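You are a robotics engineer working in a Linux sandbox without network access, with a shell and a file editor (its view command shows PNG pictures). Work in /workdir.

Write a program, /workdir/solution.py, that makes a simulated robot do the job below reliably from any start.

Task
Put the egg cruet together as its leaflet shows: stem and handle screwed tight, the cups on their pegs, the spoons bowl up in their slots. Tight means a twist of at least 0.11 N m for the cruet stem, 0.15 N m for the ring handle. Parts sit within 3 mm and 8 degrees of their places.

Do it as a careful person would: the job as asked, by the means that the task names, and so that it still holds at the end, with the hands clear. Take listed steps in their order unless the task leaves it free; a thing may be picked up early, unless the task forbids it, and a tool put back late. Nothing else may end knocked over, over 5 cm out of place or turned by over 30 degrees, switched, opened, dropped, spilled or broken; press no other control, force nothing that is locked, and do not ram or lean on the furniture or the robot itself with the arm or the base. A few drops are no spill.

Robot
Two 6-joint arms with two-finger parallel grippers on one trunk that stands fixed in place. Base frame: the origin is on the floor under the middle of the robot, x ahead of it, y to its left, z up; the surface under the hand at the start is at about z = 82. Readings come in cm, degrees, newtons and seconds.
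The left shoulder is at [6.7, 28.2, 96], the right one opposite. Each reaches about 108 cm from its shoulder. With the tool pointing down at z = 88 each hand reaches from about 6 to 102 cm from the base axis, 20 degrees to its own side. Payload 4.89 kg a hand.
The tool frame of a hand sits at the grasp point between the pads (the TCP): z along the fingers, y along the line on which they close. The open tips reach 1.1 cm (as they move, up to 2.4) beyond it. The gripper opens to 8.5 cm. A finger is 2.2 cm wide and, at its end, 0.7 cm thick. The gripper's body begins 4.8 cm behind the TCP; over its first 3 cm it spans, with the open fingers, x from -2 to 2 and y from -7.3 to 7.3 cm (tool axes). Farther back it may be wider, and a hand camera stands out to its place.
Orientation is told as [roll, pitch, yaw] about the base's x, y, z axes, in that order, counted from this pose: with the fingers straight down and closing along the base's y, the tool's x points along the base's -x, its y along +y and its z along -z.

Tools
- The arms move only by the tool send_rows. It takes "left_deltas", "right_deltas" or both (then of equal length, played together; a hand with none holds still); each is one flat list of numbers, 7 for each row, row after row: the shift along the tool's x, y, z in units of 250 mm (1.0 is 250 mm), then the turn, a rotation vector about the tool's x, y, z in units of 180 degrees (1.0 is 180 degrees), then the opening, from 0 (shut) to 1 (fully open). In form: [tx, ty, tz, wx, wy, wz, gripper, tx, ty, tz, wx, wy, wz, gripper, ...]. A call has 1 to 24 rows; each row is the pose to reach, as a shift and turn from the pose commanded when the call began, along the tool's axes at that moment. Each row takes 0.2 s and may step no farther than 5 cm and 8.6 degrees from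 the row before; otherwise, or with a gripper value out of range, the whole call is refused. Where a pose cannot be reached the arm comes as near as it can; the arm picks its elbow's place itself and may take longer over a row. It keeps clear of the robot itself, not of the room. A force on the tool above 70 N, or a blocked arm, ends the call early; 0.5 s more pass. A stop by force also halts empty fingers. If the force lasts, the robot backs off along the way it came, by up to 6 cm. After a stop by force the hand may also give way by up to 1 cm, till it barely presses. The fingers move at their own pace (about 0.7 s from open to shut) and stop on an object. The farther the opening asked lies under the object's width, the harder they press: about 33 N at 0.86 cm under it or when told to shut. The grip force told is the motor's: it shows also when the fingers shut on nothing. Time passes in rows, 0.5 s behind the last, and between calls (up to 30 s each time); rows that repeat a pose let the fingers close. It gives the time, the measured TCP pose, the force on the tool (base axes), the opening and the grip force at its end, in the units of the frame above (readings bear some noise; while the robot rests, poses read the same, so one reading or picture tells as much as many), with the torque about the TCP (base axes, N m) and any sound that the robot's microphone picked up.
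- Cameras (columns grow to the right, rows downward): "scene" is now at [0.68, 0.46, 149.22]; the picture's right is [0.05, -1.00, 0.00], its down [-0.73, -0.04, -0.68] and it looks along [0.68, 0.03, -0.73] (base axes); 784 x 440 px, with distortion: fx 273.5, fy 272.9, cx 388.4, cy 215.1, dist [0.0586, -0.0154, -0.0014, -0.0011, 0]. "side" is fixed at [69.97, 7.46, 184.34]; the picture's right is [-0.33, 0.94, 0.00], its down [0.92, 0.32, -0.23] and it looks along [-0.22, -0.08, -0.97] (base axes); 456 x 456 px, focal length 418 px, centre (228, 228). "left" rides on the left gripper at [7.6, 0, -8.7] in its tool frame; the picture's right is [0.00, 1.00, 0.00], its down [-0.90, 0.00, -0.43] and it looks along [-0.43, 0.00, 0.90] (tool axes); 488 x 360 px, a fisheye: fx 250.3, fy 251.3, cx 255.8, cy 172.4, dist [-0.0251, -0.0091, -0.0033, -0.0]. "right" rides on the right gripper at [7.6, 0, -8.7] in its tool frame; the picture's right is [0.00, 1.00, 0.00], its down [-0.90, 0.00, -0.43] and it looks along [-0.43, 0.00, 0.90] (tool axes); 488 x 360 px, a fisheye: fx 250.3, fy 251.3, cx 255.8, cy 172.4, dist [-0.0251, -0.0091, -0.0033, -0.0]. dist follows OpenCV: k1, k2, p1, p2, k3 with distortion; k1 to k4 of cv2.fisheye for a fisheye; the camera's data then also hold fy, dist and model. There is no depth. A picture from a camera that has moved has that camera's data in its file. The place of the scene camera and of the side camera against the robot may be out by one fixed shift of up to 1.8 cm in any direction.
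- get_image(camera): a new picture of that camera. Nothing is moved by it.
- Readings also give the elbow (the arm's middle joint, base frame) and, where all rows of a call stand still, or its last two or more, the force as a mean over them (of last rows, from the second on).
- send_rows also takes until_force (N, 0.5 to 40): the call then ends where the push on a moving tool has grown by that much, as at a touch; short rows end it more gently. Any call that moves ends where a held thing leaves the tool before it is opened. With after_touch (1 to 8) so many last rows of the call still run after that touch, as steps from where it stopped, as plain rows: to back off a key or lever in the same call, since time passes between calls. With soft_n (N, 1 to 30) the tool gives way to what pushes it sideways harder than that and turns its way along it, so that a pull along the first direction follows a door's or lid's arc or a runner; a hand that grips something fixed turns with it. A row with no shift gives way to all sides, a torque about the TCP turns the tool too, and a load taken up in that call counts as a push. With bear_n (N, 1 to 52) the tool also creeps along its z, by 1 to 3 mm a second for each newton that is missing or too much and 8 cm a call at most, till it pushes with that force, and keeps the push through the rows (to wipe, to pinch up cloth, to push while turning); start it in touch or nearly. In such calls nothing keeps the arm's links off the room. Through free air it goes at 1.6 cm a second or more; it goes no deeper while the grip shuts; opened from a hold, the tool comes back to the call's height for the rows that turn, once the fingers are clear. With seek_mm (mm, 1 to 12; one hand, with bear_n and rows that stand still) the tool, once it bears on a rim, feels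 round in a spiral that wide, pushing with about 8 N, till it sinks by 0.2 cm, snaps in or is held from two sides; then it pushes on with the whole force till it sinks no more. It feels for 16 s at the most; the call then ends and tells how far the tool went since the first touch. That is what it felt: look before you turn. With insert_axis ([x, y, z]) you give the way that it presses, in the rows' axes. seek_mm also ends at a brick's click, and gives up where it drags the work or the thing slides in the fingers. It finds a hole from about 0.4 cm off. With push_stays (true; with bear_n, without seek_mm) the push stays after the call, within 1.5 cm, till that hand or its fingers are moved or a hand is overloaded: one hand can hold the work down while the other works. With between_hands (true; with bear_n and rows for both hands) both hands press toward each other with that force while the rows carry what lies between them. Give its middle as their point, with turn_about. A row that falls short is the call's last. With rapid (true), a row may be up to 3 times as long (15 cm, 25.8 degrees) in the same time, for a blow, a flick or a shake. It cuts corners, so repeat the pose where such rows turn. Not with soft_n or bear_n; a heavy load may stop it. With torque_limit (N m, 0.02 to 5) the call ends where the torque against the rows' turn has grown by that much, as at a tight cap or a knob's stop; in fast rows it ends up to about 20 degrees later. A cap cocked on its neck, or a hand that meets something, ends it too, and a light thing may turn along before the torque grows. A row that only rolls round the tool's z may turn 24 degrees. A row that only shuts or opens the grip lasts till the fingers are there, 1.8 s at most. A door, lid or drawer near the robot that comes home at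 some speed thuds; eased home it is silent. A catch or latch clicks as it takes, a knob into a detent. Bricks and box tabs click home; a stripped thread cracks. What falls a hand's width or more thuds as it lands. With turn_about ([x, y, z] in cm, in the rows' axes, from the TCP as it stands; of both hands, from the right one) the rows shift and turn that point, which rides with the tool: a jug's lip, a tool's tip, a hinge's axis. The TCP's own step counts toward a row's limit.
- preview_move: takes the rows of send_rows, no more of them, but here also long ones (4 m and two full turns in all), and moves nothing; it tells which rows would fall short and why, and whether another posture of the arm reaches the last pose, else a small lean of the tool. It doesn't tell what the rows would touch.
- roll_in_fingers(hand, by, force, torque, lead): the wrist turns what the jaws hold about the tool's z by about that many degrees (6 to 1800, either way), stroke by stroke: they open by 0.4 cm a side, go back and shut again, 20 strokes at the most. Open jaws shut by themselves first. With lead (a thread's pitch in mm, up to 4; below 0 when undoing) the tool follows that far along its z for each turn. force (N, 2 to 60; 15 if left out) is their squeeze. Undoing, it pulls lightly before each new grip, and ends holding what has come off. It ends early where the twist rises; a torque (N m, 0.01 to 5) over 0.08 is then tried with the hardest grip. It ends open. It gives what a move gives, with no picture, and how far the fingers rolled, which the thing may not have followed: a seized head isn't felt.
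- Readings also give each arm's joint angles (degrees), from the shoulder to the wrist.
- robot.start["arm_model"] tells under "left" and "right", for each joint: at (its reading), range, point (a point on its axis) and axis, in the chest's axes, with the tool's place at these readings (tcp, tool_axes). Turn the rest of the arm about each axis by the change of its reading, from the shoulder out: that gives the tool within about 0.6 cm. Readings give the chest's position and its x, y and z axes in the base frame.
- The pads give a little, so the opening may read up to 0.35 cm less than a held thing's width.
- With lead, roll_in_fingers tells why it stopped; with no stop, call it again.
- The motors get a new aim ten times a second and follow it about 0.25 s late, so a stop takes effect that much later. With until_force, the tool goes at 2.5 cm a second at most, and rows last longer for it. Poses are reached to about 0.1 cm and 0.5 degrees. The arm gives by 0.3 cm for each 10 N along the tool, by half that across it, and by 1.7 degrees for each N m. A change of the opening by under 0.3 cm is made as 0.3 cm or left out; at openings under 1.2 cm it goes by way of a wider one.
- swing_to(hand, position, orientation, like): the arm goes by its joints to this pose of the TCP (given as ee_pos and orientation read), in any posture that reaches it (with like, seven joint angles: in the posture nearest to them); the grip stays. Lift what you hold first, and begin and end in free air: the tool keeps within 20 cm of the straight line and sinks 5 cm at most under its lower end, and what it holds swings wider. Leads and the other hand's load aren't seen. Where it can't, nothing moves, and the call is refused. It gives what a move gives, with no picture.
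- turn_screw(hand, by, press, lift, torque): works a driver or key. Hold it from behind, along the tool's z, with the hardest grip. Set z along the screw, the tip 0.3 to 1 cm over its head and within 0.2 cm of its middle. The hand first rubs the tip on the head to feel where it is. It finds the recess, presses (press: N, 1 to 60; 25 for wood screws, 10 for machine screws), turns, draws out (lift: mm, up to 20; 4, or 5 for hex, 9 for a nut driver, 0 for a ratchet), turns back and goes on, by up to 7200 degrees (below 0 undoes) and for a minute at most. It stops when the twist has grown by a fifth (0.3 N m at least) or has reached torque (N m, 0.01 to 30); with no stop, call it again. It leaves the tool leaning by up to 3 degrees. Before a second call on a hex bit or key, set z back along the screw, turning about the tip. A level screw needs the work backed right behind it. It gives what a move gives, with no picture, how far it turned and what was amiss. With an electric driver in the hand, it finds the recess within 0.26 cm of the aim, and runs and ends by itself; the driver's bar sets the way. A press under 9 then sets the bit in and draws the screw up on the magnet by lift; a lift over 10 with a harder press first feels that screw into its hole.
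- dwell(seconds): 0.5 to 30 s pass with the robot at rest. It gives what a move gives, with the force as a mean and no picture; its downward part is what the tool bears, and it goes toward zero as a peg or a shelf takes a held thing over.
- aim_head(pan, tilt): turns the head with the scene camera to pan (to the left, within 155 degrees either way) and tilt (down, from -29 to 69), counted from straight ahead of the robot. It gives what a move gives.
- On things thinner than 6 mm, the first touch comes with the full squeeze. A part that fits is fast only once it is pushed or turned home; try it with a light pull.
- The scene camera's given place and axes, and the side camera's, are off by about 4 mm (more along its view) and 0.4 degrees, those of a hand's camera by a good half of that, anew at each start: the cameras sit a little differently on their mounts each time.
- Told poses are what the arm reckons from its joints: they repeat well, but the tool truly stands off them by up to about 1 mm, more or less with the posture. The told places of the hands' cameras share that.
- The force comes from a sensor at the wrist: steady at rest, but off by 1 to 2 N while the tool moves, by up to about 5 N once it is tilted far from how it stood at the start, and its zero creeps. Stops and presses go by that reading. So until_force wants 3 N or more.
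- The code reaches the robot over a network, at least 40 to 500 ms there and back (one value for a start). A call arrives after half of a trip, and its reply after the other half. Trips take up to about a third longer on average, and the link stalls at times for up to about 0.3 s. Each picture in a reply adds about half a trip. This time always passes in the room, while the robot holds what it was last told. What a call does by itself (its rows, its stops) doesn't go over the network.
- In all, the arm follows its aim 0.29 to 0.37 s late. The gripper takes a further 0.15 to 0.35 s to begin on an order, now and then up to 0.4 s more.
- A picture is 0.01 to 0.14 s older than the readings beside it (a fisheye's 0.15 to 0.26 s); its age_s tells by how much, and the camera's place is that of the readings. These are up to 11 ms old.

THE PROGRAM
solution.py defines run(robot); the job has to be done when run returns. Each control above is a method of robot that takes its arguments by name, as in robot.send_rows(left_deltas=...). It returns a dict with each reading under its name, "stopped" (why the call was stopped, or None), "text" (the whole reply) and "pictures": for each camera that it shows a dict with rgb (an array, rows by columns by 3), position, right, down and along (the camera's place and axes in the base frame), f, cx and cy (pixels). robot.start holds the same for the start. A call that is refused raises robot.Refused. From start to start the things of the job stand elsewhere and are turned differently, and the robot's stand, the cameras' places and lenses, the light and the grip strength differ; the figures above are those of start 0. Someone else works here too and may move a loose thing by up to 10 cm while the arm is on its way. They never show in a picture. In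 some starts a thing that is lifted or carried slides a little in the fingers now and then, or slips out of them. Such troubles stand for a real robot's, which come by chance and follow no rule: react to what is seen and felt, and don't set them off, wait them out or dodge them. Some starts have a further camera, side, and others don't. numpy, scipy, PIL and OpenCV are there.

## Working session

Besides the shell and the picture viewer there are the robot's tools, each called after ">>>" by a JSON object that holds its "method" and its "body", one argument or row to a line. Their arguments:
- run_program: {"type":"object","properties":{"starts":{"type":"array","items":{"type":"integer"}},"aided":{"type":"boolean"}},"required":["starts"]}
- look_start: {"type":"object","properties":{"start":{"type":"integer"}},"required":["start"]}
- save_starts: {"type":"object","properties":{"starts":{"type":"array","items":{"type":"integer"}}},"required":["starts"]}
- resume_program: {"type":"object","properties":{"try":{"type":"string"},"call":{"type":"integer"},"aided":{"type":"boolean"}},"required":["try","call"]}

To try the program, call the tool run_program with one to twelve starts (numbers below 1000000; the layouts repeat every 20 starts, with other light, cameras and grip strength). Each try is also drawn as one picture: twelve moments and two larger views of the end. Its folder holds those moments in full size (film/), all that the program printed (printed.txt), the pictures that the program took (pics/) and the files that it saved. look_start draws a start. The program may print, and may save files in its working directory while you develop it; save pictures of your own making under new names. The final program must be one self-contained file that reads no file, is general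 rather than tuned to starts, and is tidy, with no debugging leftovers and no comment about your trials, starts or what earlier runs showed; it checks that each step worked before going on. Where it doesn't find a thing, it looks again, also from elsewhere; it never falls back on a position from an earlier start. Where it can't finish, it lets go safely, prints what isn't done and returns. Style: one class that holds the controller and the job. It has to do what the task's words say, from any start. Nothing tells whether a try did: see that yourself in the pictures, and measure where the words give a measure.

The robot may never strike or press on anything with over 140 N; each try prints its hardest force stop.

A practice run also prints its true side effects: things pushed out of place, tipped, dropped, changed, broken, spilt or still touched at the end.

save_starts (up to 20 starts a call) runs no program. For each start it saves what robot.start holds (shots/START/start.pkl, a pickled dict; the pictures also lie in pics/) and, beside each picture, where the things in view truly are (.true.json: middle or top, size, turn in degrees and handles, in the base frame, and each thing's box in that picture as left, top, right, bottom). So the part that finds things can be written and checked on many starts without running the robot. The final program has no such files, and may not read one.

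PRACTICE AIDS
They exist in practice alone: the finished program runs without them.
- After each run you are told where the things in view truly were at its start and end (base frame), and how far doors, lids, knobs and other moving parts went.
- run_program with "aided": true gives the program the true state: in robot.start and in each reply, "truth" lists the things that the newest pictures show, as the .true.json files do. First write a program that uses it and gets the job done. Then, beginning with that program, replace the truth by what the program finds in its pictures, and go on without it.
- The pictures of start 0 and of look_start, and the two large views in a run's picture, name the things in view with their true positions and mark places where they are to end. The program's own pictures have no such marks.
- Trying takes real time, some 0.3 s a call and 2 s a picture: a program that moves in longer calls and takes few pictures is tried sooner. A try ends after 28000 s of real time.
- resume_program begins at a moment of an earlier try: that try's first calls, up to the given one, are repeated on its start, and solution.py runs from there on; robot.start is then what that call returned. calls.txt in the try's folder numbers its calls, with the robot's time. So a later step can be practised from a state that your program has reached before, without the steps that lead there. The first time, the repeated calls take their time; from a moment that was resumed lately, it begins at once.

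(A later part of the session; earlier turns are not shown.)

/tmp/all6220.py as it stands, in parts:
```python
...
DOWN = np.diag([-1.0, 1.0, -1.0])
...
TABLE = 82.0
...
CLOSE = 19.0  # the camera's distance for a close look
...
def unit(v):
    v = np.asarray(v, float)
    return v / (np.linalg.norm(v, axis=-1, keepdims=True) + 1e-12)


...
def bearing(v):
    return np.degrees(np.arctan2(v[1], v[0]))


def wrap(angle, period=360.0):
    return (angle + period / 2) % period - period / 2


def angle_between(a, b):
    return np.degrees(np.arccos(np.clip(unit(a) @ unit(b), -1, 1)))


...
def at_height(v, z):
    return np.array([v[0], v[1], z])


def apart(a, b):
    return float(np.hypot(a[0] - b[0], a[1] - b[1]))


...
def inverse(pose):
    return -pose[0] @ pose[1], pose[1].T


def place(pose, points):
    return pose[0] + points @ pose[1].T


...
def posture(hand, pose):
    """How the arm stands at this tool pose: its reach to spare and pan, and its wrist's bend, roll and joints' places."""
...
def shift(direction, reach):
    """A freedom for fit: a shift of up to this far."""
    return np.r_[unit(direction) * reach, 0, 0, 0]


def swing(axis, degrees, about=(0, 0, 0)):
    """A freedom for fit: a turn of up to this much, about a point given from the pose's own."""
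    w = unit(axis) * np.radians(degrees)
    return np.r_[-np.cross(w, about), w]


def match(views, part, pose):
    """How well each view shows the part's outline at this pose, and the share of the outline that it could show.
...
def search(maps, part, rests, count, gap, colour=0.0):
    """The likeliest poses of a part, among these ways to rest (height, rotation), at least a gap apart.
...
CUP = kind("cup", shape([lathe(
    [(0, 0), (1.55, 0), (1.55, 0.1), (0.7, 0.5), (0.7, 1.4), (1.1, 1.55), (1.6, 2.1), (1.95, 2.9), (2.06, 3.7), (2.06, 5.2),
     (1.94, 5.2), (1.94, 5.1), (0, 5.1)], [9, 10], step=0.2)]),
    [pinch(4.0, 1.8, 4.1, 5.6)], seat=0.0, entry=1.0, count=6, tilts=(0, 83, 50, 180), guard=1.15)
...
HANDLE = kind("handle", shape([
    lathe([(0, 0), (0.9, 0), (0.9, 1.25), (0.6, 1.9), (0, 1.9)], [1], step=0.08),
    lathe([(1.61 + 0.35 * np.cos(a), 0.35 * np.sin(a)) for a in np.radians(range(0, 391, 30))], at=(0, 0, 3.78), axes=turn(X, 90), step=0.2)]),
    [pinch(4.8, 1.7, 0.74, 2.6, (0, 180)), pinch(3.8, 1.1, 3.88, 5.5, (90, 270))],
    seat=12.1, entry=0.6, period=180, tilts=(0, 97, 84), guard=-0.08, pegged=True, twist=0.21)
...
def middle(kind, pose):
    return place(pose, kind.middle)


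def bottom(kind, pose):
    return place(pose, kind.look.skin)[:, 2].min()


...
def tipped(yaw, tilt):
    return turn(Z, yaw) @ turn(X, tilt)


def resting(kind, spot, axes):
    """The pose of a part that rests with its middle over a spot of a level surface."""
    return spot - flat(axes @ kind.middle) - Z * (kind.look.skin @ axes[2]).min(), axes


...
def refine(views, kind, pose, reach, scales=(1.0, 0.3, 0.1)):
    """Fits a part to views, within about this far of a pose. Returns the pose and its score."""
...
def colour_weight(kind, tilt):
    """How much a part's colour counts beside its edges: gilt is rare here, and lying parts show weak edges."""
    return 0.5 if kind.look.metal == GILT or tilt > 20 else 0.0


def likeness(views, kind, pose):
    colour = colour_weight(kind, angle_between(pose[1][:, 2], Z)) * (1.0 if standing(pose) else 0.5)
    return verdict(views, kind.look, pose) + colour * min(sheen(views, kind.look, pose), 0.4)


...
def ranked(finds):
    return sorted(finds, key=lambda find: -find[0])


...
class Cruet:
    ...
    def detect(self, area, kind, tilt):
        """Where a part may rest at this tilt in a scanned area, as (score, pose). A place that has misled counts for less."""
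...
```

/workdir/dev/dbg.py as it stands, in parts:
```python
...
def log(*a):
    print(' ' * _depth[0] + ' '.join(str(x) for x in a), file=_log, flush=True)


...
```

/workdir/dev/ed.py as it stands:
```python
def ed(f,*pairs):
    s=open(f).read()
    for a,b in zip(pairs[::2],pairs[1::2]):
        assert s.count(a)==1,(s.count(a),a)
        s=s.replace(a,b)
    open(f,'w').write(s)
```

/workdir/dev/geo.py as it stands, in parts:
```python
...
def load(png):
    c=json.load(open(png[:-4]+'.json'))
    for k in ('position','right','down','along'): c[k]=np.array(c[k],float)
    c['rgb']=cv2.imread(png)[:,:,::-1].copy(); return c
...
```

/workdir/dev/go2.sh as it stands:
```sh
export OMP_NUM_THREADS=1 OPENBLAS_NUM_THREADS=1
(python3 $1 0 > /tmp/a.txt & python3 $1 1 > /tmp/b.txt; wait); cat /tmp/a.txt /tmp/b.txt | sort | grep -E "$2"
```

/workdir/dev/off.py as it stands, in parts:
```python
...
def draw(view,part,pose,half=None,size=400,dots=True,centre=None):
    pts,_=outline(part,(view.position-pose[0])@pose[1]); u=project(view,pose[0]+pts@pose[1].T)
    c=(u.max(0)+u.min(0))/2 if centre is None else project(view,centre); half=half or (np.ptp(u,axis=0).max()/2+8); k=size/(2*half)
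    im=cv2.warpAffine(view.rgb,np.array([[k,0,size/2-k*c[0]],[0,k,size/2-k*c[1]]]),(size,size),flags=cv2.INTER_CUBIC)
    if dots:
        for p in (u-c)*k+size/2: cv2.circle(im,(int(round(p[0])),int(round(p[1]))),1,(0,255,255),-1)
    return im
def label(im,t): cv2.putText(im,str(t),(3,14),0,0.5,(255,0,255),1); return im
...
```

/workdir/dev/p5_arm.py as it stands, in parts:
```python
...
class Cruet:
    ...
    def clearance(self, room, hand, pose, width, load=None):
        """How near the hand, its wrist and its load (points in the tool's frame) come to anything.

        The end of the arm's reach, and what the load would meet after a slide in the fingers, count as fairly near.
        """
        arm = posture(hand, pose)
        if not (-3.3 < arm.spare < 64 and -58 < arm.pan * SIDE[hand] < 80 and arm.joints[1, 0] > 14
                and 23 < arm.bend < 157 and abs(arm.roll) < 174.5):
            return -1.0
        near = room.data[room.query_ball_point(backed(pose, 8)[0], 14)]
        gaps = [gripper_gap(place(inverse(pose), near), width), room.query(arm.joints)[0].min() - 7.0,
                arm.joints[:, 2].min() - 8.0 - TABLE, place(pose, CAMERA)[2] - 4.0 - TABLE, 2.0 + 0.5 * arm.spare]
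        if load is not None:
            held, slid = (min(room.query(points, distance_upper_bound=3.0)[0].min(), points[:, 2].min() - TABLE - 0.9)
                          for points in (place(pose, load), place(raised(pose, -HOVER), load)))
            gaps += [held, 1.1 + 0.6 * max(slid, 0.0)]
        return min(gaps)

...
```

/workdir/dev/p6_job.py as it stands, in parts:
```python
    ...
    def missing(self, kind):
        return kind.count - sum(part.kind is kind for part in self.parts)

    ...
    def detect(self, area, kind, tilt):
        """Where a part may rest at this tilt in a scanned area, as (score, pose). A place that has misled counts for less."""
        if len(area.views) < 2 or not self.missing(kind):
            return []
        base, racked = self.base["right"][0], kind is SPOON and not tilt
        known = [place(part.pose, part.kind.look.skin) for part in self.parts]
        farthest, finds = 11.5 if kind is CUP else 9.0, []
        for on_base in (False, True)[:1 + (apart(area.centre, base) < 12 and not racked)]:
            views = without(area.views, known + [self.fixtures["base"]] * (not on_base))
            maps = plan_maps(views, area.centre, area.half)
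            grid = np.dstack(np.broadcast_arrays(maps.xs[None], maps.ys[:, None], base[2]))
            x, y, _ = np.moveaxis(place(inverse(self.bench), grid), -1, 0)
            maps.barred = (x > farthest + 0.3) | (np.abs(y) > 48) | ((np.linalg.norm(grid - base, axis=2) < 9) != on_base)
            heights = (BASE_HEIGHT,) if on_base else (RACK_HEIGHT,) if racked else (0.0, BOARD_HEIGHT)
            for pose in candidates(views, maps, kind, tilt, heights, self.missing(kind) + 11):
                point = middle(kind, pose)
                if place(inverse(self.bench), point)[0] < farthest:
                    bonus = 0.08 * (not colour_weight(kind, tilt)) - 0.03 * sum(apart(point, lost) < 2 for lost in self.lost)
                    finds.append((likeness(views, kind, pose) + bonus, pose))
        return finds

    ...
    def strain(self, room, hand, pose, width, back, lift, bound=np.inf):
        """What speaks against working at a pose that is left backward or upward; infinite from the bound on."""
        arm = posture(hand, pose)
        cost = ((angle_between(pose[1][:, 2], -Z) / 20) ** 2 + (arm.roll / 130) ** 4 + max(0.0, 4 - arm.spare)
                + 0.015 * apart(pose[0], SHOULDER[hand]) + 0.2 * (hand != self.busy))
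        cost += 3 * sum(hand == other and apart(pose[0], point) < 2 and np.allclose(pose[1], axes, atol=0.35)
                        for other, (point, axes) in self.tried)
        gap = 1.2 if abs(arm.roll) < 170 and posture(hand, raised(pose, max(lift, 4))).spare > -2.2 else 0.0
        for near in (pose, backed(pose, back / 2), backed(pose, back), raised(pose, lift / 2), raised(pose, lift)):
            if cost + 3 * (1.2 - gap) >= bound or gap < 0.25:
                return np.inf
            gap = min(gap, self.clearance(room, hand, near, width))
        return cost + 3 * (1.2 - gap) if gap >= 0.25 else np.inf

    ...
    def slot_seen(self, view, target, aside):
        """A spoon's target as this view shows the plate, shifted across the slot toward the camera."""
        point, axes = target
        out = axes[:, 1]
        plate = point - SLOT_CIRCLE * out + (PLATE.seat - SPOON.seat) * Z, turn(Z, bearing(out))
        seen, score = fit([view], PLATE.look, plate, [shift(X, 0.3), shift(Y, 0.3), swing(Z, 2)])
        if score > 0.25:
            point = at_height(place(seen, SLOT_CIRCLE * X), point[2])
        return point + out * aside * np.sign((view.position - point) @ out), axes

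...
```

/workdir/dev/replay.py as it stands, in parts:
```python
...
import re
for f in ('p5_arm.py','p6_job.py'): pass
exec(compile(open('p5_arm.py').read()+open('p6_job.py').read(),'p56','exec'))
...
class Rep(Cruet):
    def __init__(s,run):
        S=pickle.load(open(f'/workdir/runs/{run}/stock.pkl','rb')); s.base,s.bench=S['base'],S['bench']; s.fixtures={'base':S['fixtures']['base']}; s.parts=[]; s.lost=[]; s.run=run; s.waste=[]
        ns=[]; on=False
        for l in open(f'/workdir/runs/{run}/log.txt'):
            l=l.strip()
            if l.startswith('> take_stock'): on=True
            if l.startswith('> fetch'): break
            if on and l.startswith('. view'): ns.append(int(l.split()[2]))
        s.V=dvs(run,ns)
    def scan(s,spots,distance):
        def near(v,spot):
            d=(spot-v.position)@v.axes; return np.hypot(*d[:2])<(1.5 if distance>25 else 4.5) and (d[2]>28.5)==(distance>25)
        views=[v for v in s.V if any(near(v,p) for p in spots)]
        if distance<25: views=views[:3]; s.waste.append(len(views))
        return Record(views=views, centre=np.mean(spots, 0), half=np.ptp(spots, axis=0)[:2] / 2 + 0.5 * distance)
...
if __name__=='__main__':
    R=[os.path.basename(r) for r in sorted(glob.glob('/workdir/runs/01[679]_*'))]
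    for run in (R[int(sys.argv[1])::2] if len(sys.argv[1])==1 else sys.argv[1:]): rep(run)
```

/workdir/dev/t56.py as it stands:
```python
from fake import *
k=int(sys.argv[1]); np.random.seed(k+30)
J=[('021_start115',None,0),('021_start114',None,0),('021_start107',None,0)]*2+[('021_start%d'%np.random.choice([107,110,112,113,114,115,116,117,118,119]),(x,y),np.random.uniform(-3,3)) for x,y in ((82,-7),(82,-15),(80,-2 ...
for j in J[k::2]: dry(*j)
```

View /workdir/v/a.png

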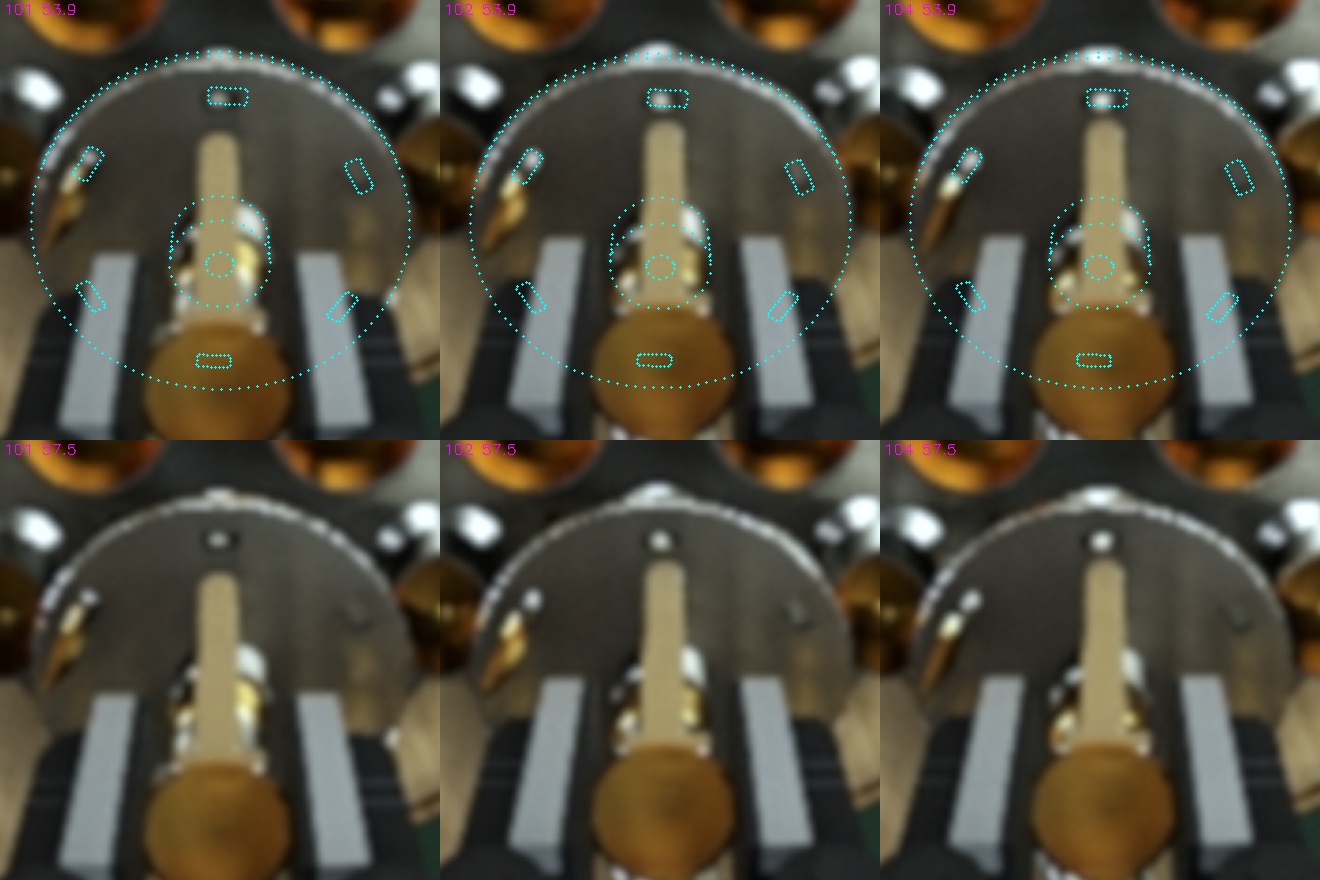

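```bash
cd /workdir/dev; grep -h -A2 slot_seen ../runs/022_start124/log.txt | head -3 | cut -c1-260; cat > t62.py <<'E'
from off import *
import re
END={141:-93,145:-88,147:-90,150:-151,152:-85,153:-92,157:-85,158:-152,159:-25,156:-153,151:-28,154:-37}
A=[]
for d in sorted(glob.glob('/workdir/runs/02[123]_*')):
    run=os.path.basename(d); txt=open(d+'/log.txt').read(); out=[]
    for m in re.finditer(r'> slot_seen t=\d+ view(\d+) <\[([^\]]*)\] z\[[^\]]*\] x\[([^\]]*)\]>.*\n.*fit .* x\[([^\]]*)\]> moved \[([^\]]*)\]',txt):
        n=int(m[1]); x0,x1=(np.array(m[i].split(),float) for i in (3,4))
        if run.startswith('023'): ty=END[int(run[9:])]
        else:
            T=[t for t in pickle.load(open(f'{d}/v{n:03d}.pkl','rb'))['truth'] or [] if 'spoon plate' in t['name']]
            if not T: continue
            ty=T[0]['yaw']
        e0,e1=wrap(bearing(x0)+90-ty-30,60),wrap(bearing(x1)-ty-30,60); out.append('%.1f/%.1f'%(e0,e1)); A.append((e0,e1))
    print(run[1:3],run[9:],' '.join(out[:14]))
A=np.array(A); print(np.median(np.abs(A),0),np.percentile(np.abs(A),90,0))
E
python3 t62.py
```

```text
    > slot_seen t=837 view92 <[ 61.22 -10.74  85.9 ] z[0. 0. 1.] x[0.1  0.99 0.  ]> 0
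     . fit [view92] <[ 64.98 -11.12  92.1 ] z[0. 0. 1.] x[-1.   0.1  0. ]> moved [-0.02  0.02  0.  ] score 0.54 [0.54]
     = <[ 61.2  -10.74  85.9 ] z[0. 0. 1.] x[0.1  0.99 0.  ]>
21 107 1.2/-0.1 1.1/0.6 1.4/0.6 1.4/1.9 1.4/1.4 1.4/0.6 1.4/1.4 1.2/-0.1 1.2/0.7 1.2/0.7 1.2/0.2 1.2/1.5 1.4/2.7 1.1/0.0
21 110 -0.1/-0.1 -0.5/-0.2 -0.4/-0.9 -0.1/-0.1 -0.4/-0.9 -0.2/-4.3 -0.2/2.9 -0.2/-1.7
21 112 0.5/1.2 0.8/-0.5 0.8/0.0 0.8/0.8 1.1/0.0 1.2/-1.3 1.1/-1.1 0.8/0.0
21 113 0.5/1.3 0.5/1.3 0.6/-0.7 0.6/0.1 0.6/0.6 0.9/2.0 0.9/3.1 0.9/-0.3 0.5/4.2 -0.5/-0.9 -0.5/1.6
21 114 0.9/0.2 0.8/-0.5 0.9/1.4 0.7/0.7 0.8/-0.3 0.8/0.8 0.9/0.9
21 115 8.9/5.4 8.9/5.4 8.9/6.0 8.9/6.6 8.9/4.9 8.9/6.0 8.9/6.0 8.9/6.6 8.9/6.0 8.9/6.0 8.9/5.4 8.9/6.0 8.9/12.9 8.9/4.9
21 116 -0.0/0.8 0.1/2.1 -0.0/-0.0 0.1/-0.5 -0.0/-1.6 -0.0/-2.1 -0.0/-2.9 -0.0/-1.7
21 117 -0.3/-1.4 -0.3/0.5 -0.3/0.5 -0.3/-2.1 -0.4/-2.0 -0.3/1.5 -0.4/-2.5
21 118 -0.7/-0.7 -0.7/-0.7 -0.3/0.3 0.1/-0.7 0.1/-3.3 -0.3/2.0
21 119 0.7/0.7 0.6/-0.2 0.8/-0.4 0.8/0.8 0.8/0.1 0.8/0.7 0.7/-1.8 0.8/-3.3 0.8/0.1 0.6/-0.2
21 120 
21 121 1.1/0.3 0.8/-0.2 0.7/-0.4 0.7/0.7 0.8/-0.2 1.1/4.4 1.1/-1.0 1.1/-3.1 0.7/0.7
22 114 0.3/-0.5 -0.3/0.3 -0.1/0.7 -0.1/0.7 -0.1/-1.7 0.3/-1.0 -0.3/2.0 0.3/2.1 0.3/0.3 0.3/-1.0
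22 115 -0.3/-1.1 -0.1/0.4 -0.3/0.9 -0.3/2.6 -0.3/-1.1 -0.3/2.3 -0.3/-1.8 -0.7/-1.3 -0.3/-1.8
22 120 -0.3/-0.3 -0.4/-0.4 -0.4/0.9 -0.4/-1.7 -0.3/-0.3 -0.4/1.9 -0.4/1.9
22 122 0.0/-0.6 -0.1/0.5 0.0/-0.8 0.0/-2.5 -0.1/-1.3 0.0/0.6
22 123 -0.3/-0.9 -0.1/0.7 -0.3/-1.6 -0.3/-1.6 -0.1/-2.1 -0.3/-0.9
22 124 0.2/0.3 -0.1/1.2 0.3/-1.0 0.3/-1.6 0.3/-1.6 0.3/-1.6 0.3/-2.3 0.3/-1.6 0.3/-1.6 0.3/-1.6 0.4/-2.5 0.3/0.8 0.2/2.0
22 125 
22 126 0.0/-0.6 -0.2/1.4 -0.1/-0.6 0.1/-1.9 -0.1/-1.4 0.0/0.0
22 128 0.1/-1.0 0.1/0.9 0.1/0.9 -0.3/-1.1 -0.4/-1.7 -0.4/-2.5 -0.4/-2.5 0.2/0.9 0.1/3.0
22 129 -0.7/-0.1 -0.5/1.8 -0.9/-1.4 -0.5/1.3 -0.7/-0.7 -0.7/-1.2 -0.9/-0.9
22 131 -0.3/-0.9 -0.1/2.5 -0.1/-2.1 -0.1/2.5 -0.1/-2.6 -0.3/-2.0
22 136 -0.6/1.7 -0.0/1.3 -0.5/-1.7 -0.5/-1.2 -0.0/-2.1 -0.6/-0.0
23 141 0.1/2.4 0.3/1.8 0.3/-0.9 0.3/0.3 0.3/-2.6 0.1/-2.1
23 145 0.3/-1.4 -0.1/-0.6 -0.1/-1.3 -0.1/-0.1 -0.1/-1.9 0.3/-0.3
23 147 -0.1/0.2 0.0/-2.3 0.1/-2.7 0.1/1.9 0.0/-2.9 -0.1/-1.4 0.0/0.6
23 150 -0.7/-0.1 -0.9/1.1 -0.9/-2.2 -0.9/-0.4 -0.9/0.3 -0.7/-0.7
23 151 0.3/-0.3 0.3/-1.4 0.3/-0.3 -0.1/1.9 -0.1/-1.3 -0.1/-1.4 -0.1/-0.1 0.3/-0.9
23 152 -0.2/-1.0 -0.4/0.8 -0.5/0.7 -0.5/-1.1 -0.2/-3.1 -0.2/-0.2 -0.2/-0.2 -0.2/-3.1 -0.2/-0.2 -0.2/-0.2 -0.4/-1.0
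23 153 -0.9/-0.3 -0.7/0.5 -0.7/-1.9 -0.7/-2.8 -0.7/-0.7 -0.9/0.9
23 154 0.1/-0.5 -0.0/-1.3 0.1/0.9 0.1/-2.7 -0.0/-0.0 0.1/-1.0 -0.0/-2.6 -0.0/-0.6 -0.0/0.5
23 156 0.1/-0.4 0.3/1.1 0.3/1.1 0.3/-0.9 -0.2/-3.1 -0.2/-3.1 -0.2/-2.6 -0.2/-3.1 -0.2/1.5 -0.2/-1.5 -0.2/-2.6 -0.2/-0.5 -0.2/-1.8 -0.2/-1.0
23 157 0.1/-1.0 0.2/1.5 0.3/-0.2 0.2/0.2 0.2/0.2 0.2/-1.1 0.2/-1.1 0.1/0.1 0.3/-0.2
23 158 -0.9/0.3 -0.7/0.5 -0.7/-1.9 -0.7/-1.9 -0.7/0.1 -0.7/0.1 -0.7/0.5 -0.7/0.1 -0.7/-0.7 -0.7/0.1 -0.7/-0.7 -0.7/0.1 -0.3/0.9 -0.3/0.9
23 159 -1.0/-1.0 -1.0/-0.4 -1.1/0.2 -1.1/-2.3 -1.0/0.3 -1.0/0.3 -1.0/-1.0 -1.0/-1.6
[0.43 1.39] [7.86 6.46]
```

```bash
cd /workdir/dev; cat > t63.py <<'E'
from off import *
import re
ok=[]
for d in sorted(glob.glob('/workdir/runs/02[0-3]_*')+glob.glob('/workdir/runs/01[79]_*')):
    L=open(d+'/log.txt').read().split('\n'); seen=set()
    for l,nx in zip(L,L[1:]):
        m=re.match(r'\s*\. t=([\d.]+) ([lr]) n=\d+ (?:\{.*\})? ?\[([^\]]*)\] \[([^\]]*)\]',l)
        if not m: continue
        p,o=(np.array(m[i].replace(',',' ').split(),float) for i in (3,4)); hand={'l':'left','r':'right'}[m[2]]
        pose=p,Rotation.from_euler('xyz',o,degrees=True).as_matrix()@DOWN; a=posture(hand,pose)
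        if 'out of reach' in nx:
            k=(hand,tuple(np.round(p/3)))
            if k not in seen and 'body' in nx: print(d[-12:],m[1],hand,p,'bend %.0f roll %.0f pan %.0f spare %.0f'%(a.bend,a.roll,a.pan,a.spare),'link',unit(a.joints[0]-a.joints[1]),nx.split('row')[-1][:90])
            seen.add(k)
        elif abs(a.bend-90)>48: ok.append((hand,round(a.bend),round(a.roll),round(unit(a.joints[0]-a.joints[1])[2],1)))
print(sorted(set(ok)))
E
python3 t63.py | cut -c1-2500
```

```text
/017_start96 494.1 right [ 36.84 -23.1   88.09] bend 76 roll 10 pan -0 spare 67 link [ 0.91 -0.01  0.42]  9: the arm would meet the robot's body; short by 0.3 cm and 5.0 degrees)
023_start158 574.6 left [50.44 12.7  95.77] bend 29 roll -88 pan -42 spare 38 link [ 0.75 -0.67  0.  ]  13: the arm would meet the robot's body; short by 0.4 cm and 3.0 degrees)
023_start158 575.9 left [52.53 14.95 91.09] bend 28 roll -96 pan -39 spare 39 link [ 0.78 -0.62  0.11]  2: the arm would meet the robot's body; short by 1.7 cm and 1.0 degrees)
023_start158 645.0 left [52.49 14.98 91.06] bend 28 roll -96 pan -39 spare 39 link [ 0.78 -0.62  0.1 ]  2: the arm would meet the robot's body; short by 1.7 cm and 0.0 degrees)
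[('left', 27, -86, np.float64(-0.1)), ('left', 27, -85, np.float64(-0.1)), ('left', 28, -86, np.float64(-0.0)), ('left', 28, -85, np.float64(-0.1)), ('left', 30, -104, np.float64(0.2)), ('left', 32, -116, np.float64(0.4)), ('left', 33, -99, np.float64(0.1)), ('left', 34, -124, np.float64(0.5)), ('left', 34, -105, np.float64(0.2)), ('left', 35, -106, np.float64(0.2)), ('left', 35, -100, np.float64(0.2)), ('left', 35, -63, np.float64(-0.4)), ('left', 36, -67, np.float64(-0.3)), ('left', 38, -121, np.float64(0.4)), ('left', 38, -61, np.float64(-0.4)), ('left', 39, -60, np.float64(-0.4)), ('left', 39, -58, np.float64(-0.4)), ('left', 40, -56, np.float64(-0.5)), ('left', 41, 11, np.float64(0.9)), ('left', 41, 11, np.float64(1.0)), ('left', 41, 12, np.float64(0.9)), ('left', 41, 15, np.float64(0.9)), ('left', 42, 15, np.float64(0.9)), ('left', 142, 48, np.float64(-0.6)), ('left', 142, 49, np.float64(-0.6)), ('left', 143, 49, np.float64(-0.6)), ('left', 143, 51, np.float64(-0.5)), ('left', 144, 52, np.float64(-0.5)), ('left', 144, 55, np.float64(-0.5)), ('left', 146, 51, np.float64(-0.6)), ('left', 148, 36, np.float64(-0.8)), ('left', 150, 39, np.float64(-0.7)), ('right', 31, -36, np.float64(-0.8)), ('right', 33, -94, np.float64(0.0)), ('right', 33, -94, np.float64(0.1)), ('right', 33, -91, np.float64(0.0)), ('right', 33, -82, np.float64(-0.1)), ('right', 33, -33, np.float64(-0.8)), ('right', 35, -57, np.float64(-0.5)), ('right', 36, -103, np.float64(0.2)), ('right', 36, -53, np.float64(-0.5)), ('right', 37, -102, np.float64(0.2)), ('right', 39, -114, np.float64(0.3)), ('right', 39, -111, np.float64(0.3)), ('right', 40, -115, np.float64(0.3)), ('right', 41, 7, np.float64(-0.4)), ('right', 138, 24, np.float64(-0.9)), ('right', 138, 42, np.float64(-0.2)), ('right', 138, 62, np.float64(-0.4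)), ('right', 139, 25, np.float64(-0.9)), ('right', 139, 65, np.float64(-0.3)), ('right', 141, 26, np.float64(-0.8)), ('right', 142, 36, np.float64(-0.7)), ('right', 142, 43, np.float64(-0.6)), ('right', 143, 114, np.float64(0.3)), ('right', 144, 40, np.float64(-0.7)), ('right', 146, 57, np.float64(-0.5)), ('right', 146, 101, np.float64(0.2)), ('right', 147, 62, np.float64(-0.4))]
```

```bash
cd /workdir/dev; cat > /tmp/e.py <<'E'
import sys; sys.path.insert(0,'/workdir/dev')
from ed import ed
ed('p5_arm.py','23 < arm.bend < 157','31 < arm.bend < 149')
ed('p6_job.py','[shift(X, 0.3), shift(Y, 0.3), swing(Z, 2)])','[shift(X, 0.3), shift(Y, 0.3)])',
'''                        for other, (point, axes) in self.tried)
''','''                        for other, (point, axes) in self.tried) ** 2
''',
'''        """Where a part may rest at this tilt in a scanned area, as (score, pose). A place that has misled counts for less."""
''','''        """Where a part may rest at this tilt in a scanned area, as (score, pose).

        A place counts for less if it has misled before, or if it lies behind the board, where the leaflet's print is near.
        """
''',
'''        for on_base in (False, True)''','''        rear = place(inverse(self.bench), self.board)[:, 0].max() if len(self.board) and kind is not CUP else farthest
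        for on_base in (False, True)''',
'''self.missing(kind) + 11):
                point = middle(kind, pose)
                if place(inverse(self.bench), point)[0] < farthest:
                    bonus = 0.08 * (not colour_weight(kind, tilt)) - 0.03 * sum(apart(point, lost) < 2 for lost in self.lost)
                    finds.append((likeness(views, kind, pose) + bonus, pose))
''','''40 if kind is HANDLE and not tilt else self.missing(kind) + 11):
                point = middle(kind, pose)
                depth = place(inverse(self.bench), point)[0]
                if depth < farthest:
                    doubt = 0.03 * sum(apart(point, lost) < 2 for lost in self.lost) + 0.1 * (depth > rear and not on_base)
                    finds.append((likeness(views, kind, pose) + 0.08 * (not colour_weight(kind, tilt)) - doubt, pose))
''')
ed('replay.py',"s.parts=[]; s.lost=[]","s.parts=[]; s.board=np.zeros((0,3)); s.lost=[]","glob.glob('/workdir/runs/01[679]_*')","glob.glob('/workdir/runs/02[123]_*')")
E
python3 /tmp/e.py; timeout 560 bash go2.sh replay.py . | cut -c1-210
```

```text
(no output)
```

```bash
cd /workdir/dev; pkill -f replay.py; cat /tmp/a.txt /tmp/b.txt | sort | cut -c1-200
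```

```text
107 56s   [3, 3] handle_ 0.66 off 0.10|cup_ 0.73 off 0.14 
110 32s   [3] spoon 0.58 off 0.13|cup_ 0.69 off 0.08 
112 37s   [3] handle_ 0.70 off 0.07 
113 61s   [3, 3] handle_ 0.61 off 0.12|cup_ 0.77 off 0.14 co0.48 [-3.16 33.87  1.1 ]
114 38s   [3] handle_ 0.66 off 0.15 
114 45s   [3, 3] handle_ 0.69 off 0.12 sp0.53 [ 2.95 37.04  1.41]
115 32s   [3] cup_ 0.72 off 0.13 ha0.46 [ 2.41 14.31  1.06]
115 33s   [3] cup_ 0.75 off 0.14 
116 36s   [3] handle_ 0.76 off 0.17 
117 13s   []  
118 73s   [3, 3, 3] handle_ 0.62 off 0.11|cup_ 0.62 off 0.08 sp0.49 [ 2.75 37.08  1.59]
119 41s   [3] handle_ 0.61 off 0.12 co0.52 [-1.3  32.11  1.14]
120 36s   [3] handle_ 0.69 off 0.07 co0.49 [-3.75 26.92  0.84]
120 37s   [3] handle_ 0.69 off 0.07 co0.51 [-3.7  26.93  0.8 ]
121 63s   [3, 3] handle_ 0.66 off 0.09|cup_ 0.75 off 0.05|cup_ 0.68 off 0.11 
122 32s   [3] cup_ 0.67 off 0.09 ha0.48 [ 2.34 14.19  1.08]
123 79s   [3, 3, 3, 3] handle_ 0.67 off 0.15|cup_ 0.67 off 0.10|cup_ 0.39 off 1.08 sp0.52 [ 2.66 37.02  1.41]
124 41s   [3] handle_ 0.58 off 0.14 co0.59 [-0.69 36.82  1.1 ] ha0.46 [-0.62 36.62  1.12]
125 35s   [3] handle_ 0.64 off 0.04 
126 55s   [3, 3] handle_ 0.70 off 0.22|cup_ 0.66 off 0.10 co0.55 [-2.02 31.06  0.97]
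128 57s   [3, 3] handle_ 0.62 off 0.12|cup_ 0.58 off 0.11 
129 36s   [3] cup_ 0.62 off 0.09 ha0.46 [ 2.34 39.73  0.89]
136 35s   [3] handle_ 0.74 off 0.13 
145 36s   [3] handle_ 0.67 off -1.00 
150 31s   [3] cup_ 0.67 off -1.00 
```

```bash
cd /workdir/dev; ./L 022_123 0 200 'found.*cup' 120; grep -h '\. found 0\.[345]' ../runs/02[23]_*/log.txt | grep -v 'found 0.5[5-9]' | cut -c1-120; bash go2.sh fake.py . | grep -c '!!'; bash go2.sh t56.py . | grep '!!' | cut -c1-200
```

```text
. found 0.84 off 0.17 cup@<[58. -56.82 83.14] x[1. 0 0.]>
. found 0.83 off 0.07 cup@<[55.99 -64.7 82.07] x[1. 0 0.]>
. found 0.82 off 0.19 cup@<[58.22 -50.1 83.14] x[1. 0 0.]>
. found 0.77 off 0.10 cup@<[64.27 -50.64 82.94] x[1. 0 0.]>
. found 0.67 off 0.10 cup@<[55.74 -44.55 83.43] z[-0.98 0.15 0.14] x[-0.15 -0.99 0.]>
. found 0.39 off 1.08 cup@<[68.88 -44.89 82.72] z[0.68 -0.23 0.69] x[0.32 0.95 -0.]>
    . found 0.39 off 1.08 cup@<[ 68.88 -44.89  82.72] z[ 0.68 -0.23  0.69] x[ 0.32  0.95 -0.  ]>
     . found 0.54 off 0.12 handle@<[43.05 26.52 82.82] z[0.9  0.44 0.07] x[-0.37  0.82 -0.43]>
     . found 0.51 off 0.13 handle@<[43.08 26.5  82.73] z[0.89 0.45 0.09] x[-0.37  0.82 -0.44]>
     . found 0.47 off 0.10 handle@<[42.97 26.5  82.82] z[0.9  0.44 0.07] x[-0.37  0.83 -0.43]>
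    . found 0.46 off -1.00 handle@<[71.1  14.98 84.27] z[-1.    0.03 -0.05] x[ 0.01 -0.72 -0.69]>
0
Still running in the background as job /tmp/bash_jobs.1000/3034dade7b4e (pid 6875).
```

```bash
cd /workdir/dev; ./L 022_123 60 700 '> (carry|rake|hunt|examine)|TRUE (confirm|lost)|found|next cup|likeness' 130 | head -60; python3 - <<'E'
import pickle
for n in range(15,36):
    T=[t for t in pickle.load(open(f'/workdir/runs/022_start123/v{n:03d}.pkl','rb'))['truth'] if 'cup' in t['name'] and t['centre'][0]>66]
    if T: print(n,T[0]['centre'],T[0]['tilt'],T[0]['yaw'])
E
```

```text
. found 0.71 off 0.14 spoon@<[69.84 9.31 83.45] x[0.13 0.99 0.]>
. found 0.84 off 0.18 collar@<[62.97 1.21 82.84] x[1. 0 0.]>
> examine t=63 collar [[62.97 1.21 83.54],[63.14 1.15 82.89],[75.49 6.22 83.84]] 0.38
> examine t=63 handle [[61.35 3.74 83.45],[61.37 3.73 83.42],[61.35 3.73 83.38],[60.98 5.49 83.68],[60.82 5.44 83.81],[60.93 5.43 
. found 0.67 off 0.15 handle@<[60.75 8.25 83.99] z[0.06 -0.99 -0.12] x[1. 0.06 -0.05]>
. found 0.84 off 0.17 cup@<[58. -56.82 83.14] x[1. 0 0.]>
. found 0.83 off 0.07 cup@<[55.99 -64.7 82.07] x[1. 0 0.]>
. found 0.82 off 0.19 cup@<[58.22 -50.1 83.14] x[1. 0 0.]>
. found 0.77 off 0.10 cup@<[64.27 -50.64 82.94] x[1. 0 0.]>
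. next cup 0.29 off 4.31 <[72.61 -41.56 82.08] x[1. 0 0.]>
> examine t=121 cup [[58. -56.82 85.74],[55.99 -64.7 84.67],[58.22 -50.1 85.74],[64.27 -50.64 85.54],[55.82 -64.4 85.36],[58.56 -5
. found 0.67 off 0.10 cup@<[55.74 -44.55 83.43] z[-0.98 0.15 0.14] x[-0.15 -0.99 0.]>
. next cup 0.23 off 3.34 <[49.9 -44.05 81.81] x[1. 0 0.]>
. next cup 0.39 off 1.08 <[68.88 -44.89 82.72] z[0.68 -0.23 0.69] x[0.32 0.95 -0.]>
. found 0.39 off 1.08 cup@<[68.88 -44.89 82.72] z[0.68 -0.23 0.69] x[0.32 0.95 -0.]>
. next cup 0.23 off 3.34 <[49.9 -44.05 81.81] x[1. 0 0.]>
> carry t=165 {hand=right part=stem@<[60.48 11.4 82.86] x[1. 0 0.]>
. likeness 0.74 last 0.75
. TRUE confirm stem true-model [0.02 -0.08 -0.1] tilt 0/0 yaw -96.0/0
> carry t=304 {hand=right part=cup@<[58.22 -50.1 83.14] x[1. 0 0.]>
. likeness 0.72 last 0.64
. TRUE confirm cup true-model [0.13 -0.06 0.05] tilt 0/0 yaw -94.0/0
> carry t=328 {hand=right part=cup@<[64.27 -50.64 82.94] x[1. 0 0.]>
. likeness 0.68 last 0.63
. TRUE confirm cup true-model [0.03 -0.02 0.05] tilt 0/0 yaw -94.0/0
> carry t=354 {hand=right part=cup@<[58. -56.82 83.14] x[1. 0 0.]>
. likeness 0.66 last 0.60
. TRUE confirm cup true-model [0.03 -0.09 0.05] tilt 0/0 yaw -60.0/0
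> carry t=393 {hand=right part=cup@<[55.99 -64.7 82.07] x[1. 0 0.]>
. TRUE lost cup true-model [-5.29 2.6 -0.07] tilt 0/0 yaw 158.0/0
> hunt t=404 cup
. found 0.92 off 0.09 cup@<[50.75 -62.07 82.07] x[1. 0 0.]>
. next cup 0.25 off 3.93 <[52.23 -65.81 82.11] x[1. 0 0.]>
> examine t=413 cup [[50.75 -62.07 84.67],[50.68 -62.32 85.36]] 0.47
> carry t=413 {hand=right part=cup@<[50.75 -62.07 82.07] x[1. 0 0.]>
. likeness 0.65 last 0.56
. TRUE confirm cup true-model [-0.02 -0.12 0.] tilt 0/0 yaw 158.0/0
> carry t=469 {hand=right part=cup@<[55.74 -44.55 83.43] z[-0.98 0.15 0.14] x[-0.15 -0.99 0.]>
. likeness 0.74 last 0.84
. TRUE confirm cup true-model [-0.03 -0.04 -0.01] tilt 82/82 yaw -76.0/-99
. likeness 0.76 last 0.76
. TRUE confirm cup true-model [0.02 -0.13 0.] tilt 0/0 yaw -63.0/-135
> carry t=494 {hand=right part=cup@<[43.85 -16.86 82.] x[-0.71 -0.71 0.]>
. likeness 0.82 last 0.91
. TRUE confirm cup true-model [-0.02 -0.05 0.] tilt 0/0 yaw -63.0/-135
> carry t=519 {hand=right part=cup@<[68.88 -44.89 82.72] z[0.68 -0.23 0.69] x[0.32 0.95 -0.]>
. likeness 0.22 last 0.19
. TRUE confirm cup true-model [-0.37 0.3 -1.02] tilt 82/46 yaw -71.0/79
. TRUE lost cup true-model [-3.45 3.16 -0.01] tilt 83/83 yaw -113.0/60
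> hunt t=555 cup
. next cup 0.28 off 1.50 <[41.78 -13.97 81.81] x[1. 0 0.]>
> examine t=568 cup [[40.42 -13.73 83.86],[40.39 -13.74 83.94],[41.98 -14.43 84.51],[41.96 -14.3 84.71],[40.07 -14.46 84.33],[41.7
. found 0.58 off 0.28 cup@<[38.31 -12.56 83.18] z[0.86 -0.47 0.19] x[0.48 0.88 -0.]>
> carry t=587 {hand=right part=cup@<[38.31 -12.56 83.18] z[0.86 -0.47 0.19] x[0.48 0.88 -0.]>
. likeness 0.51 last 0.71
. TRUE confirm cup true-model [0.05 0 -0.01] tilt 83/83 yaw -113.0/62
. likeness 0.77 last 0.77
. TRUE confirm cup true-model [-0.03 -0.03 0.] tilt 0/0 yaw -54.0/90
> carry t=625 {hand=right part=cup@<[43.85 -16.86 82.] x[0 1. 0.]>
. likeness 0.81 last 0.87
15 [70.0, -44.9, 83.9] 82 -71.0
16 [70.0, -44.9, 83.9] 82 -71.0
17 [70.0, -44.9, 83.9] 82 -71.0
18 [70.0, -44.9, 83.9] 82 -71.0
19 [70.0, -44.9, 83.9] 82 -71.0
20 [70.0, -44.9, 83.9] 82 -71.0
21 [70.0, -44.9, 83.9] 82 -71.0
22 [70.0, -44.9, 83.9] 82 -71.0
23 [70.0, -44.9, 83.9] 82 -71.0
24 [70.0, -44.9, 83.9] 82 -71.0
25 [70.0, -44.9, 83.9] 82 -71.0
26 [70.0, -44.9, 83.9] 82 -71.0
27 [70.0, -44.9, 83.9] 82 -71.0
28 [70.0, -44.9, 83.9] 82 -71.0
29 [70.0, -44.9, 83.9] 82 -71.0
30 [70.0, -44.9, 83.9] 82 -71.0
31 [70.0, -44.9, 83.9] 82 -71.0
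32 [70.0, -44.9, 83.9] 82 -71.0
33 [70.0, -44.9, 83.9] 82 -71.0
34 [70.0, -44.9, 83.9] 82 -71.0
35 [70.0, -44.9, 83.9] 82 -71.0
```

```bash
cd /workdir/dev; tail -5 /tmp/bash_jobs.1000/3034dade7b4e/stdout; cat > t64.py <<'E'
from replay import *
ims=[]
for run in ('022_start123','019_start103','017_start83','016_start63'):
    if not os.path.exists(f'/workdir/runs/{run}/stock.pkl'): continue
    c=Rep(run); c.nxt=[]; P=np.array([70.0,-44.9,83.9])
    area=c.scan([P],CLOSE); V=area.views
    if len(V)<2: print(run,'no views'); continue
    best=[]
    for yaw in range(0,360,20):
        p=resting(CUP,at_height(P,TABLE),tipped(yaw,83)); q=refine(V,CUP,p,0.7)[0]; best.append((likeness(V,CUP,q),q))
    s,q=ranked(best)[0]; print(run,'%.2f'%s,middle(CUP,q),q[1][:,2],match(V,CUP.look,q)[0], 'depth',place(inverse(c.bench),middle(CUP,q))[0])
    for tilt in CUP.tilts:
        f=ranked(c.detect(area,CUP,tilt))[:1]
        for sc,p in f: print('  ',tilt,'%.2f'%sc,middle(CUP,p),p[1][:,2])
    if len(ims)<6: ims+=[label(draw(v,CUP.look,q,half=70,size=400),run) for v in V]
cv2.imwrite('/workdir/v/a.png',np.vstack([np.hstack(ims[:3]),np.hstack(ims[3:6])])[...,::-1])
E
python3 t64.py
```

```text
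     . found 0.54 off 0.12 handle@<[43.05 26.52 82.82] z[0.9  0.44 0.07] x[-0.37  0.82 -0.43]>
     . found 0.51 off 0.13 handle@<[43.08 26.5  82.73] z[0.89 0.45 0.09] x[-0.37  0.82 -0.44]>
     . found 0.47 off 0.10 handle@<[42.97 26.5  82.82] z[0.9  0.44 0.07] x[-0.37  0.83 -0.43]>
    . found 0.46 off -1.00 handle@<[71.1  14.98 84.27] z[-1.    0.03 -0.05] x[ 0.01 -0.72 -0.69]>
0
022_start123 0.40 [ 69.95 -44.96  83.95] [ 1.   -0.04  0.06] [0.37 0.3  0.33] depth 9.118453609945135
   0 0.81 [ 64.22 -50.57  85.7 ] [0. 0. 1.]
   83 0.39 [ 70.69 -45.46  84.14] [ 0.94 -0.29  0.16]
   50 0.36 [ 70.61 -45.52  84.55] [ 0.69 -0.17  0.7 ]
   180 0.31 [ 71.25 -45.46  84.49] [ 0. -0. -1.]
019_start103 0.48 [ 70.01 -44.97  83.77] [ 0.99 -0.09  0.09] [0.56 0.29 0.38] depth 9.052762542118856
   0 0.82 [ 64.17 -50.61  85.64] [0. 0. 1.]
   83 0.45 [ 69.98 -45.01  83.9 ] [ 0.99 -0.05  0.09]
   50 0.36 [ 70.73 -44.73  84.82] [0.8 0.1 0.6]
   180 0.32 [ 64.74 -50.32  85.74] [ 0. -0. -1.]
```

View /workdir/v/a.png

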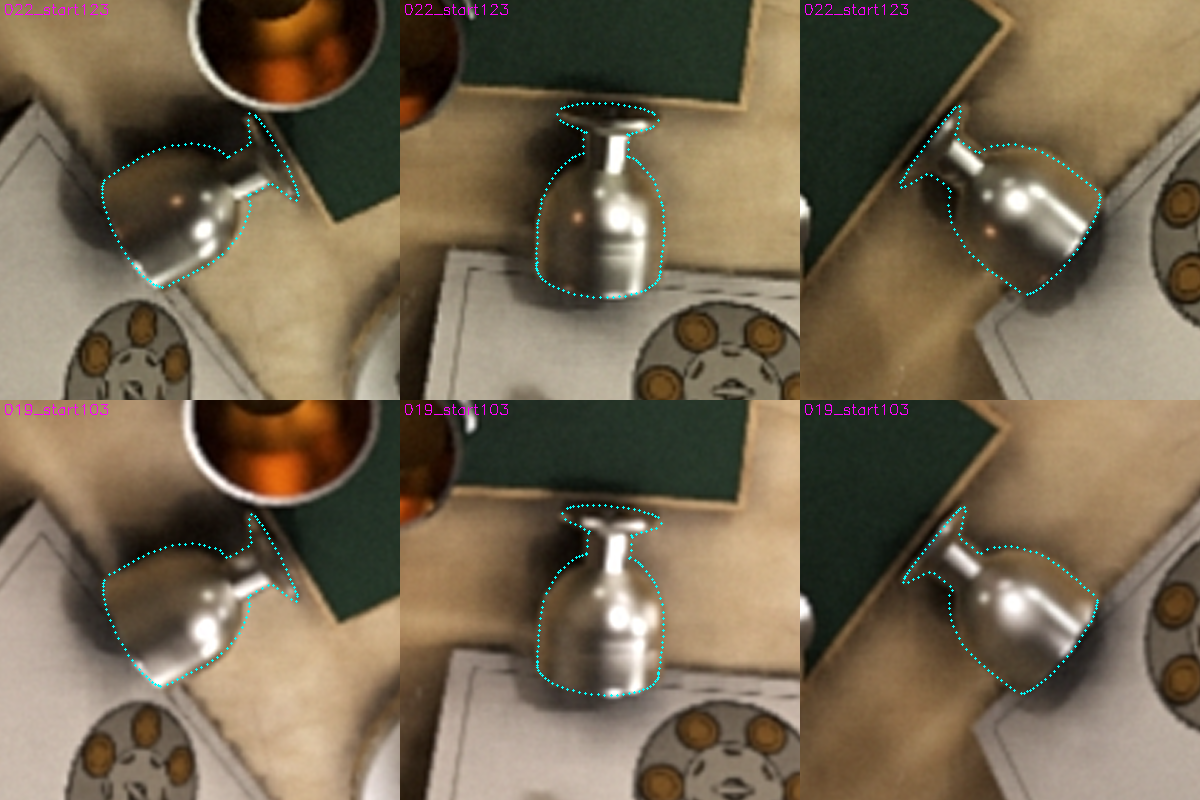

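```bash
cd /workdir/dev; cat > t65.py <<'E'
from replay import *
R=[os.path.basename(r) for r in sorted(glob.glob('/workdir/runs/01[679]_*')+glob.glob('/workdir/runs/02*_*')) if int(r.split('start')[1])%20 in (3,11) and os.path.exists(r+'/stock.pkl')]
for run in R[int(sys.argv[1])::2]:
    c=Rep(run); c.nxt=[]; P=np.array([70.0,-44.9,83.9] if int(run[9:])%20==3 else [72.6,-24.3,84.8])
    S=pickle.load(open(f'/workdir/runs/{run}/stock.pkl','rb')); c.parts=[Record(kind=CUP,pose=p,seat=None) for n,p in S['parts'] if n=='cup' and apart(middle(CUP,p),P)>3][:5]
    area=c.scan([P],CLOSE)
    if len(area.views)<2: continue
    print(run,['%d: %.2f off %.1f tilt %.0f gap %.1f'%(tilt,sc,np.linalg.norm(middle(CUP,p)-P),angle_between(p[1][:,2],Z),bottom(CUP,p)-82) for tilt in CUP.tilts[1:] for sc,p in ranked(c.detect(area,CUP,tilt))[:1]])
E
bash go2.sh t65.py .
```

```text
016_start71 ['83: 0.36 off 1.3 tilt 86 gap -0.3', '50: 0.80 off 0.0 tilt 49 gap -0.1', '180: 0.22 off 1.7 tilt 180 gap 1.0']
016_start83 ['83: 0.51 off 0.1 tilt 84 gap -0.0', '50: 0.39 off 2.4 tilt 48 gap -0.2', '180: 0.29 off 1.4 tilt 180 gap 0.1']
019_start103 ['83: 0.45 off 0.1 tilt 85 gap -0.1', '50: 0.36 off 1.2 tilt 53 gap 0.0', '180: 0.31 off 2.2 tilt 180 gap 0.8']
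019_start111 ['83: 0.38 off 1.2 tilt 80 gap 1.0', '50: 0.67 off 0.1 tilt 47 gap -0.2', '180: 0.26 off 0.9 tilt 180 gap 0.9']
022_start123 ['83: 0.39 off 0.9 tilt 81 gap 0.2', '50: 0.36 off 1.1 tilt 45 gap -0.4', '180: 0.31 off 1.5 tilt 180 gap -0.1']
022_start131 ['83: 0.39 off 0.7 tilt 79 gap 1.4', '50: 0.54 off 0.4 tilt 49 gap 0.3', '180: 0.28 off 0.8 tilt 180 gap -0.1']
023_start151 ['83: 0.44 off 1.6 tilt 76 gap -0.7', '50: 0.77 off 0.1 tilt 48 gap -0.1', '180: 0.28 off 1.0 tilt 180 gap 0.8']
```

```bash
cd /workdir/dev; cat > t66.py <<'E'
import glob,re
n=0
for d in sorted(glob.glob('/workdir/runs/02[0-9]_*')+glob.glob('/workdir/runs/01[79]_*')):
    kind=None; out=[]; cnt=0; n+=1; L=open(d+'/log.txt').read().split('\n')
    for i,l in enumerate(L):
        m=re.match(r'\s*> carry t=(\d+) \{hand=\w+ part=(\w+)@<\[([^\]]*)\]',l)
        if m: kind=m[2]; cnt+=1; p0=[float(x) for x in m[3].split()]
        if re.match(r'\s*!! fetch .*(left the tool|left the fingers)',l):
            f=next((x for x in L[i:i+30] if '> forget' in x),None); q=[float(x) for x in re.search(r'@<\[([^\]]*)\]',f)[1].split()] if f else None
            out.append('#%d %s %s'%(cnt,kind,q and 'd%.0f z%.0f'%(((q[0]-p0[0])**2+(q[1]-p0[1])**2)**.5,q[2])))
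    if out: print(d[-12:],cnt,out,open(d+'/printed.txt').read().strip().split('\n')[-2][:40])
print(n)
E
python3 t66.py
```

```text
019_start101 29 ['#21 spoon d0 z104'] Not done: spoon.
019_start104 19 ['#10 handle d0 z84'] The cruet is put together.
019_start108 22 ['#11 handle d1 z84'] The cruet is put together.
020_start117 1 ['#1 stem None']             ^^^^
021_start107 22 ['#10 collar d0 z85'] The cruet is put together.
021_start112 19 ['#10 handle d28 z85'] The cruet is put together.
021_start113 20 ['#10 collar d21 z94'] The cruet is put together.
022_start131 20 ['#11 plate d0 z85'] The cruet is put together.
022_start136 21 ['#4 cup d5 z94', '#9 plate d0 z85', '#11 collar d22 z98'] The cruet is put together.
023_start145 22 ['#8 plate d0 z98', '#11 plate d0 z85', '#13 collar d2 z96'] The cruet is put together.
68
```

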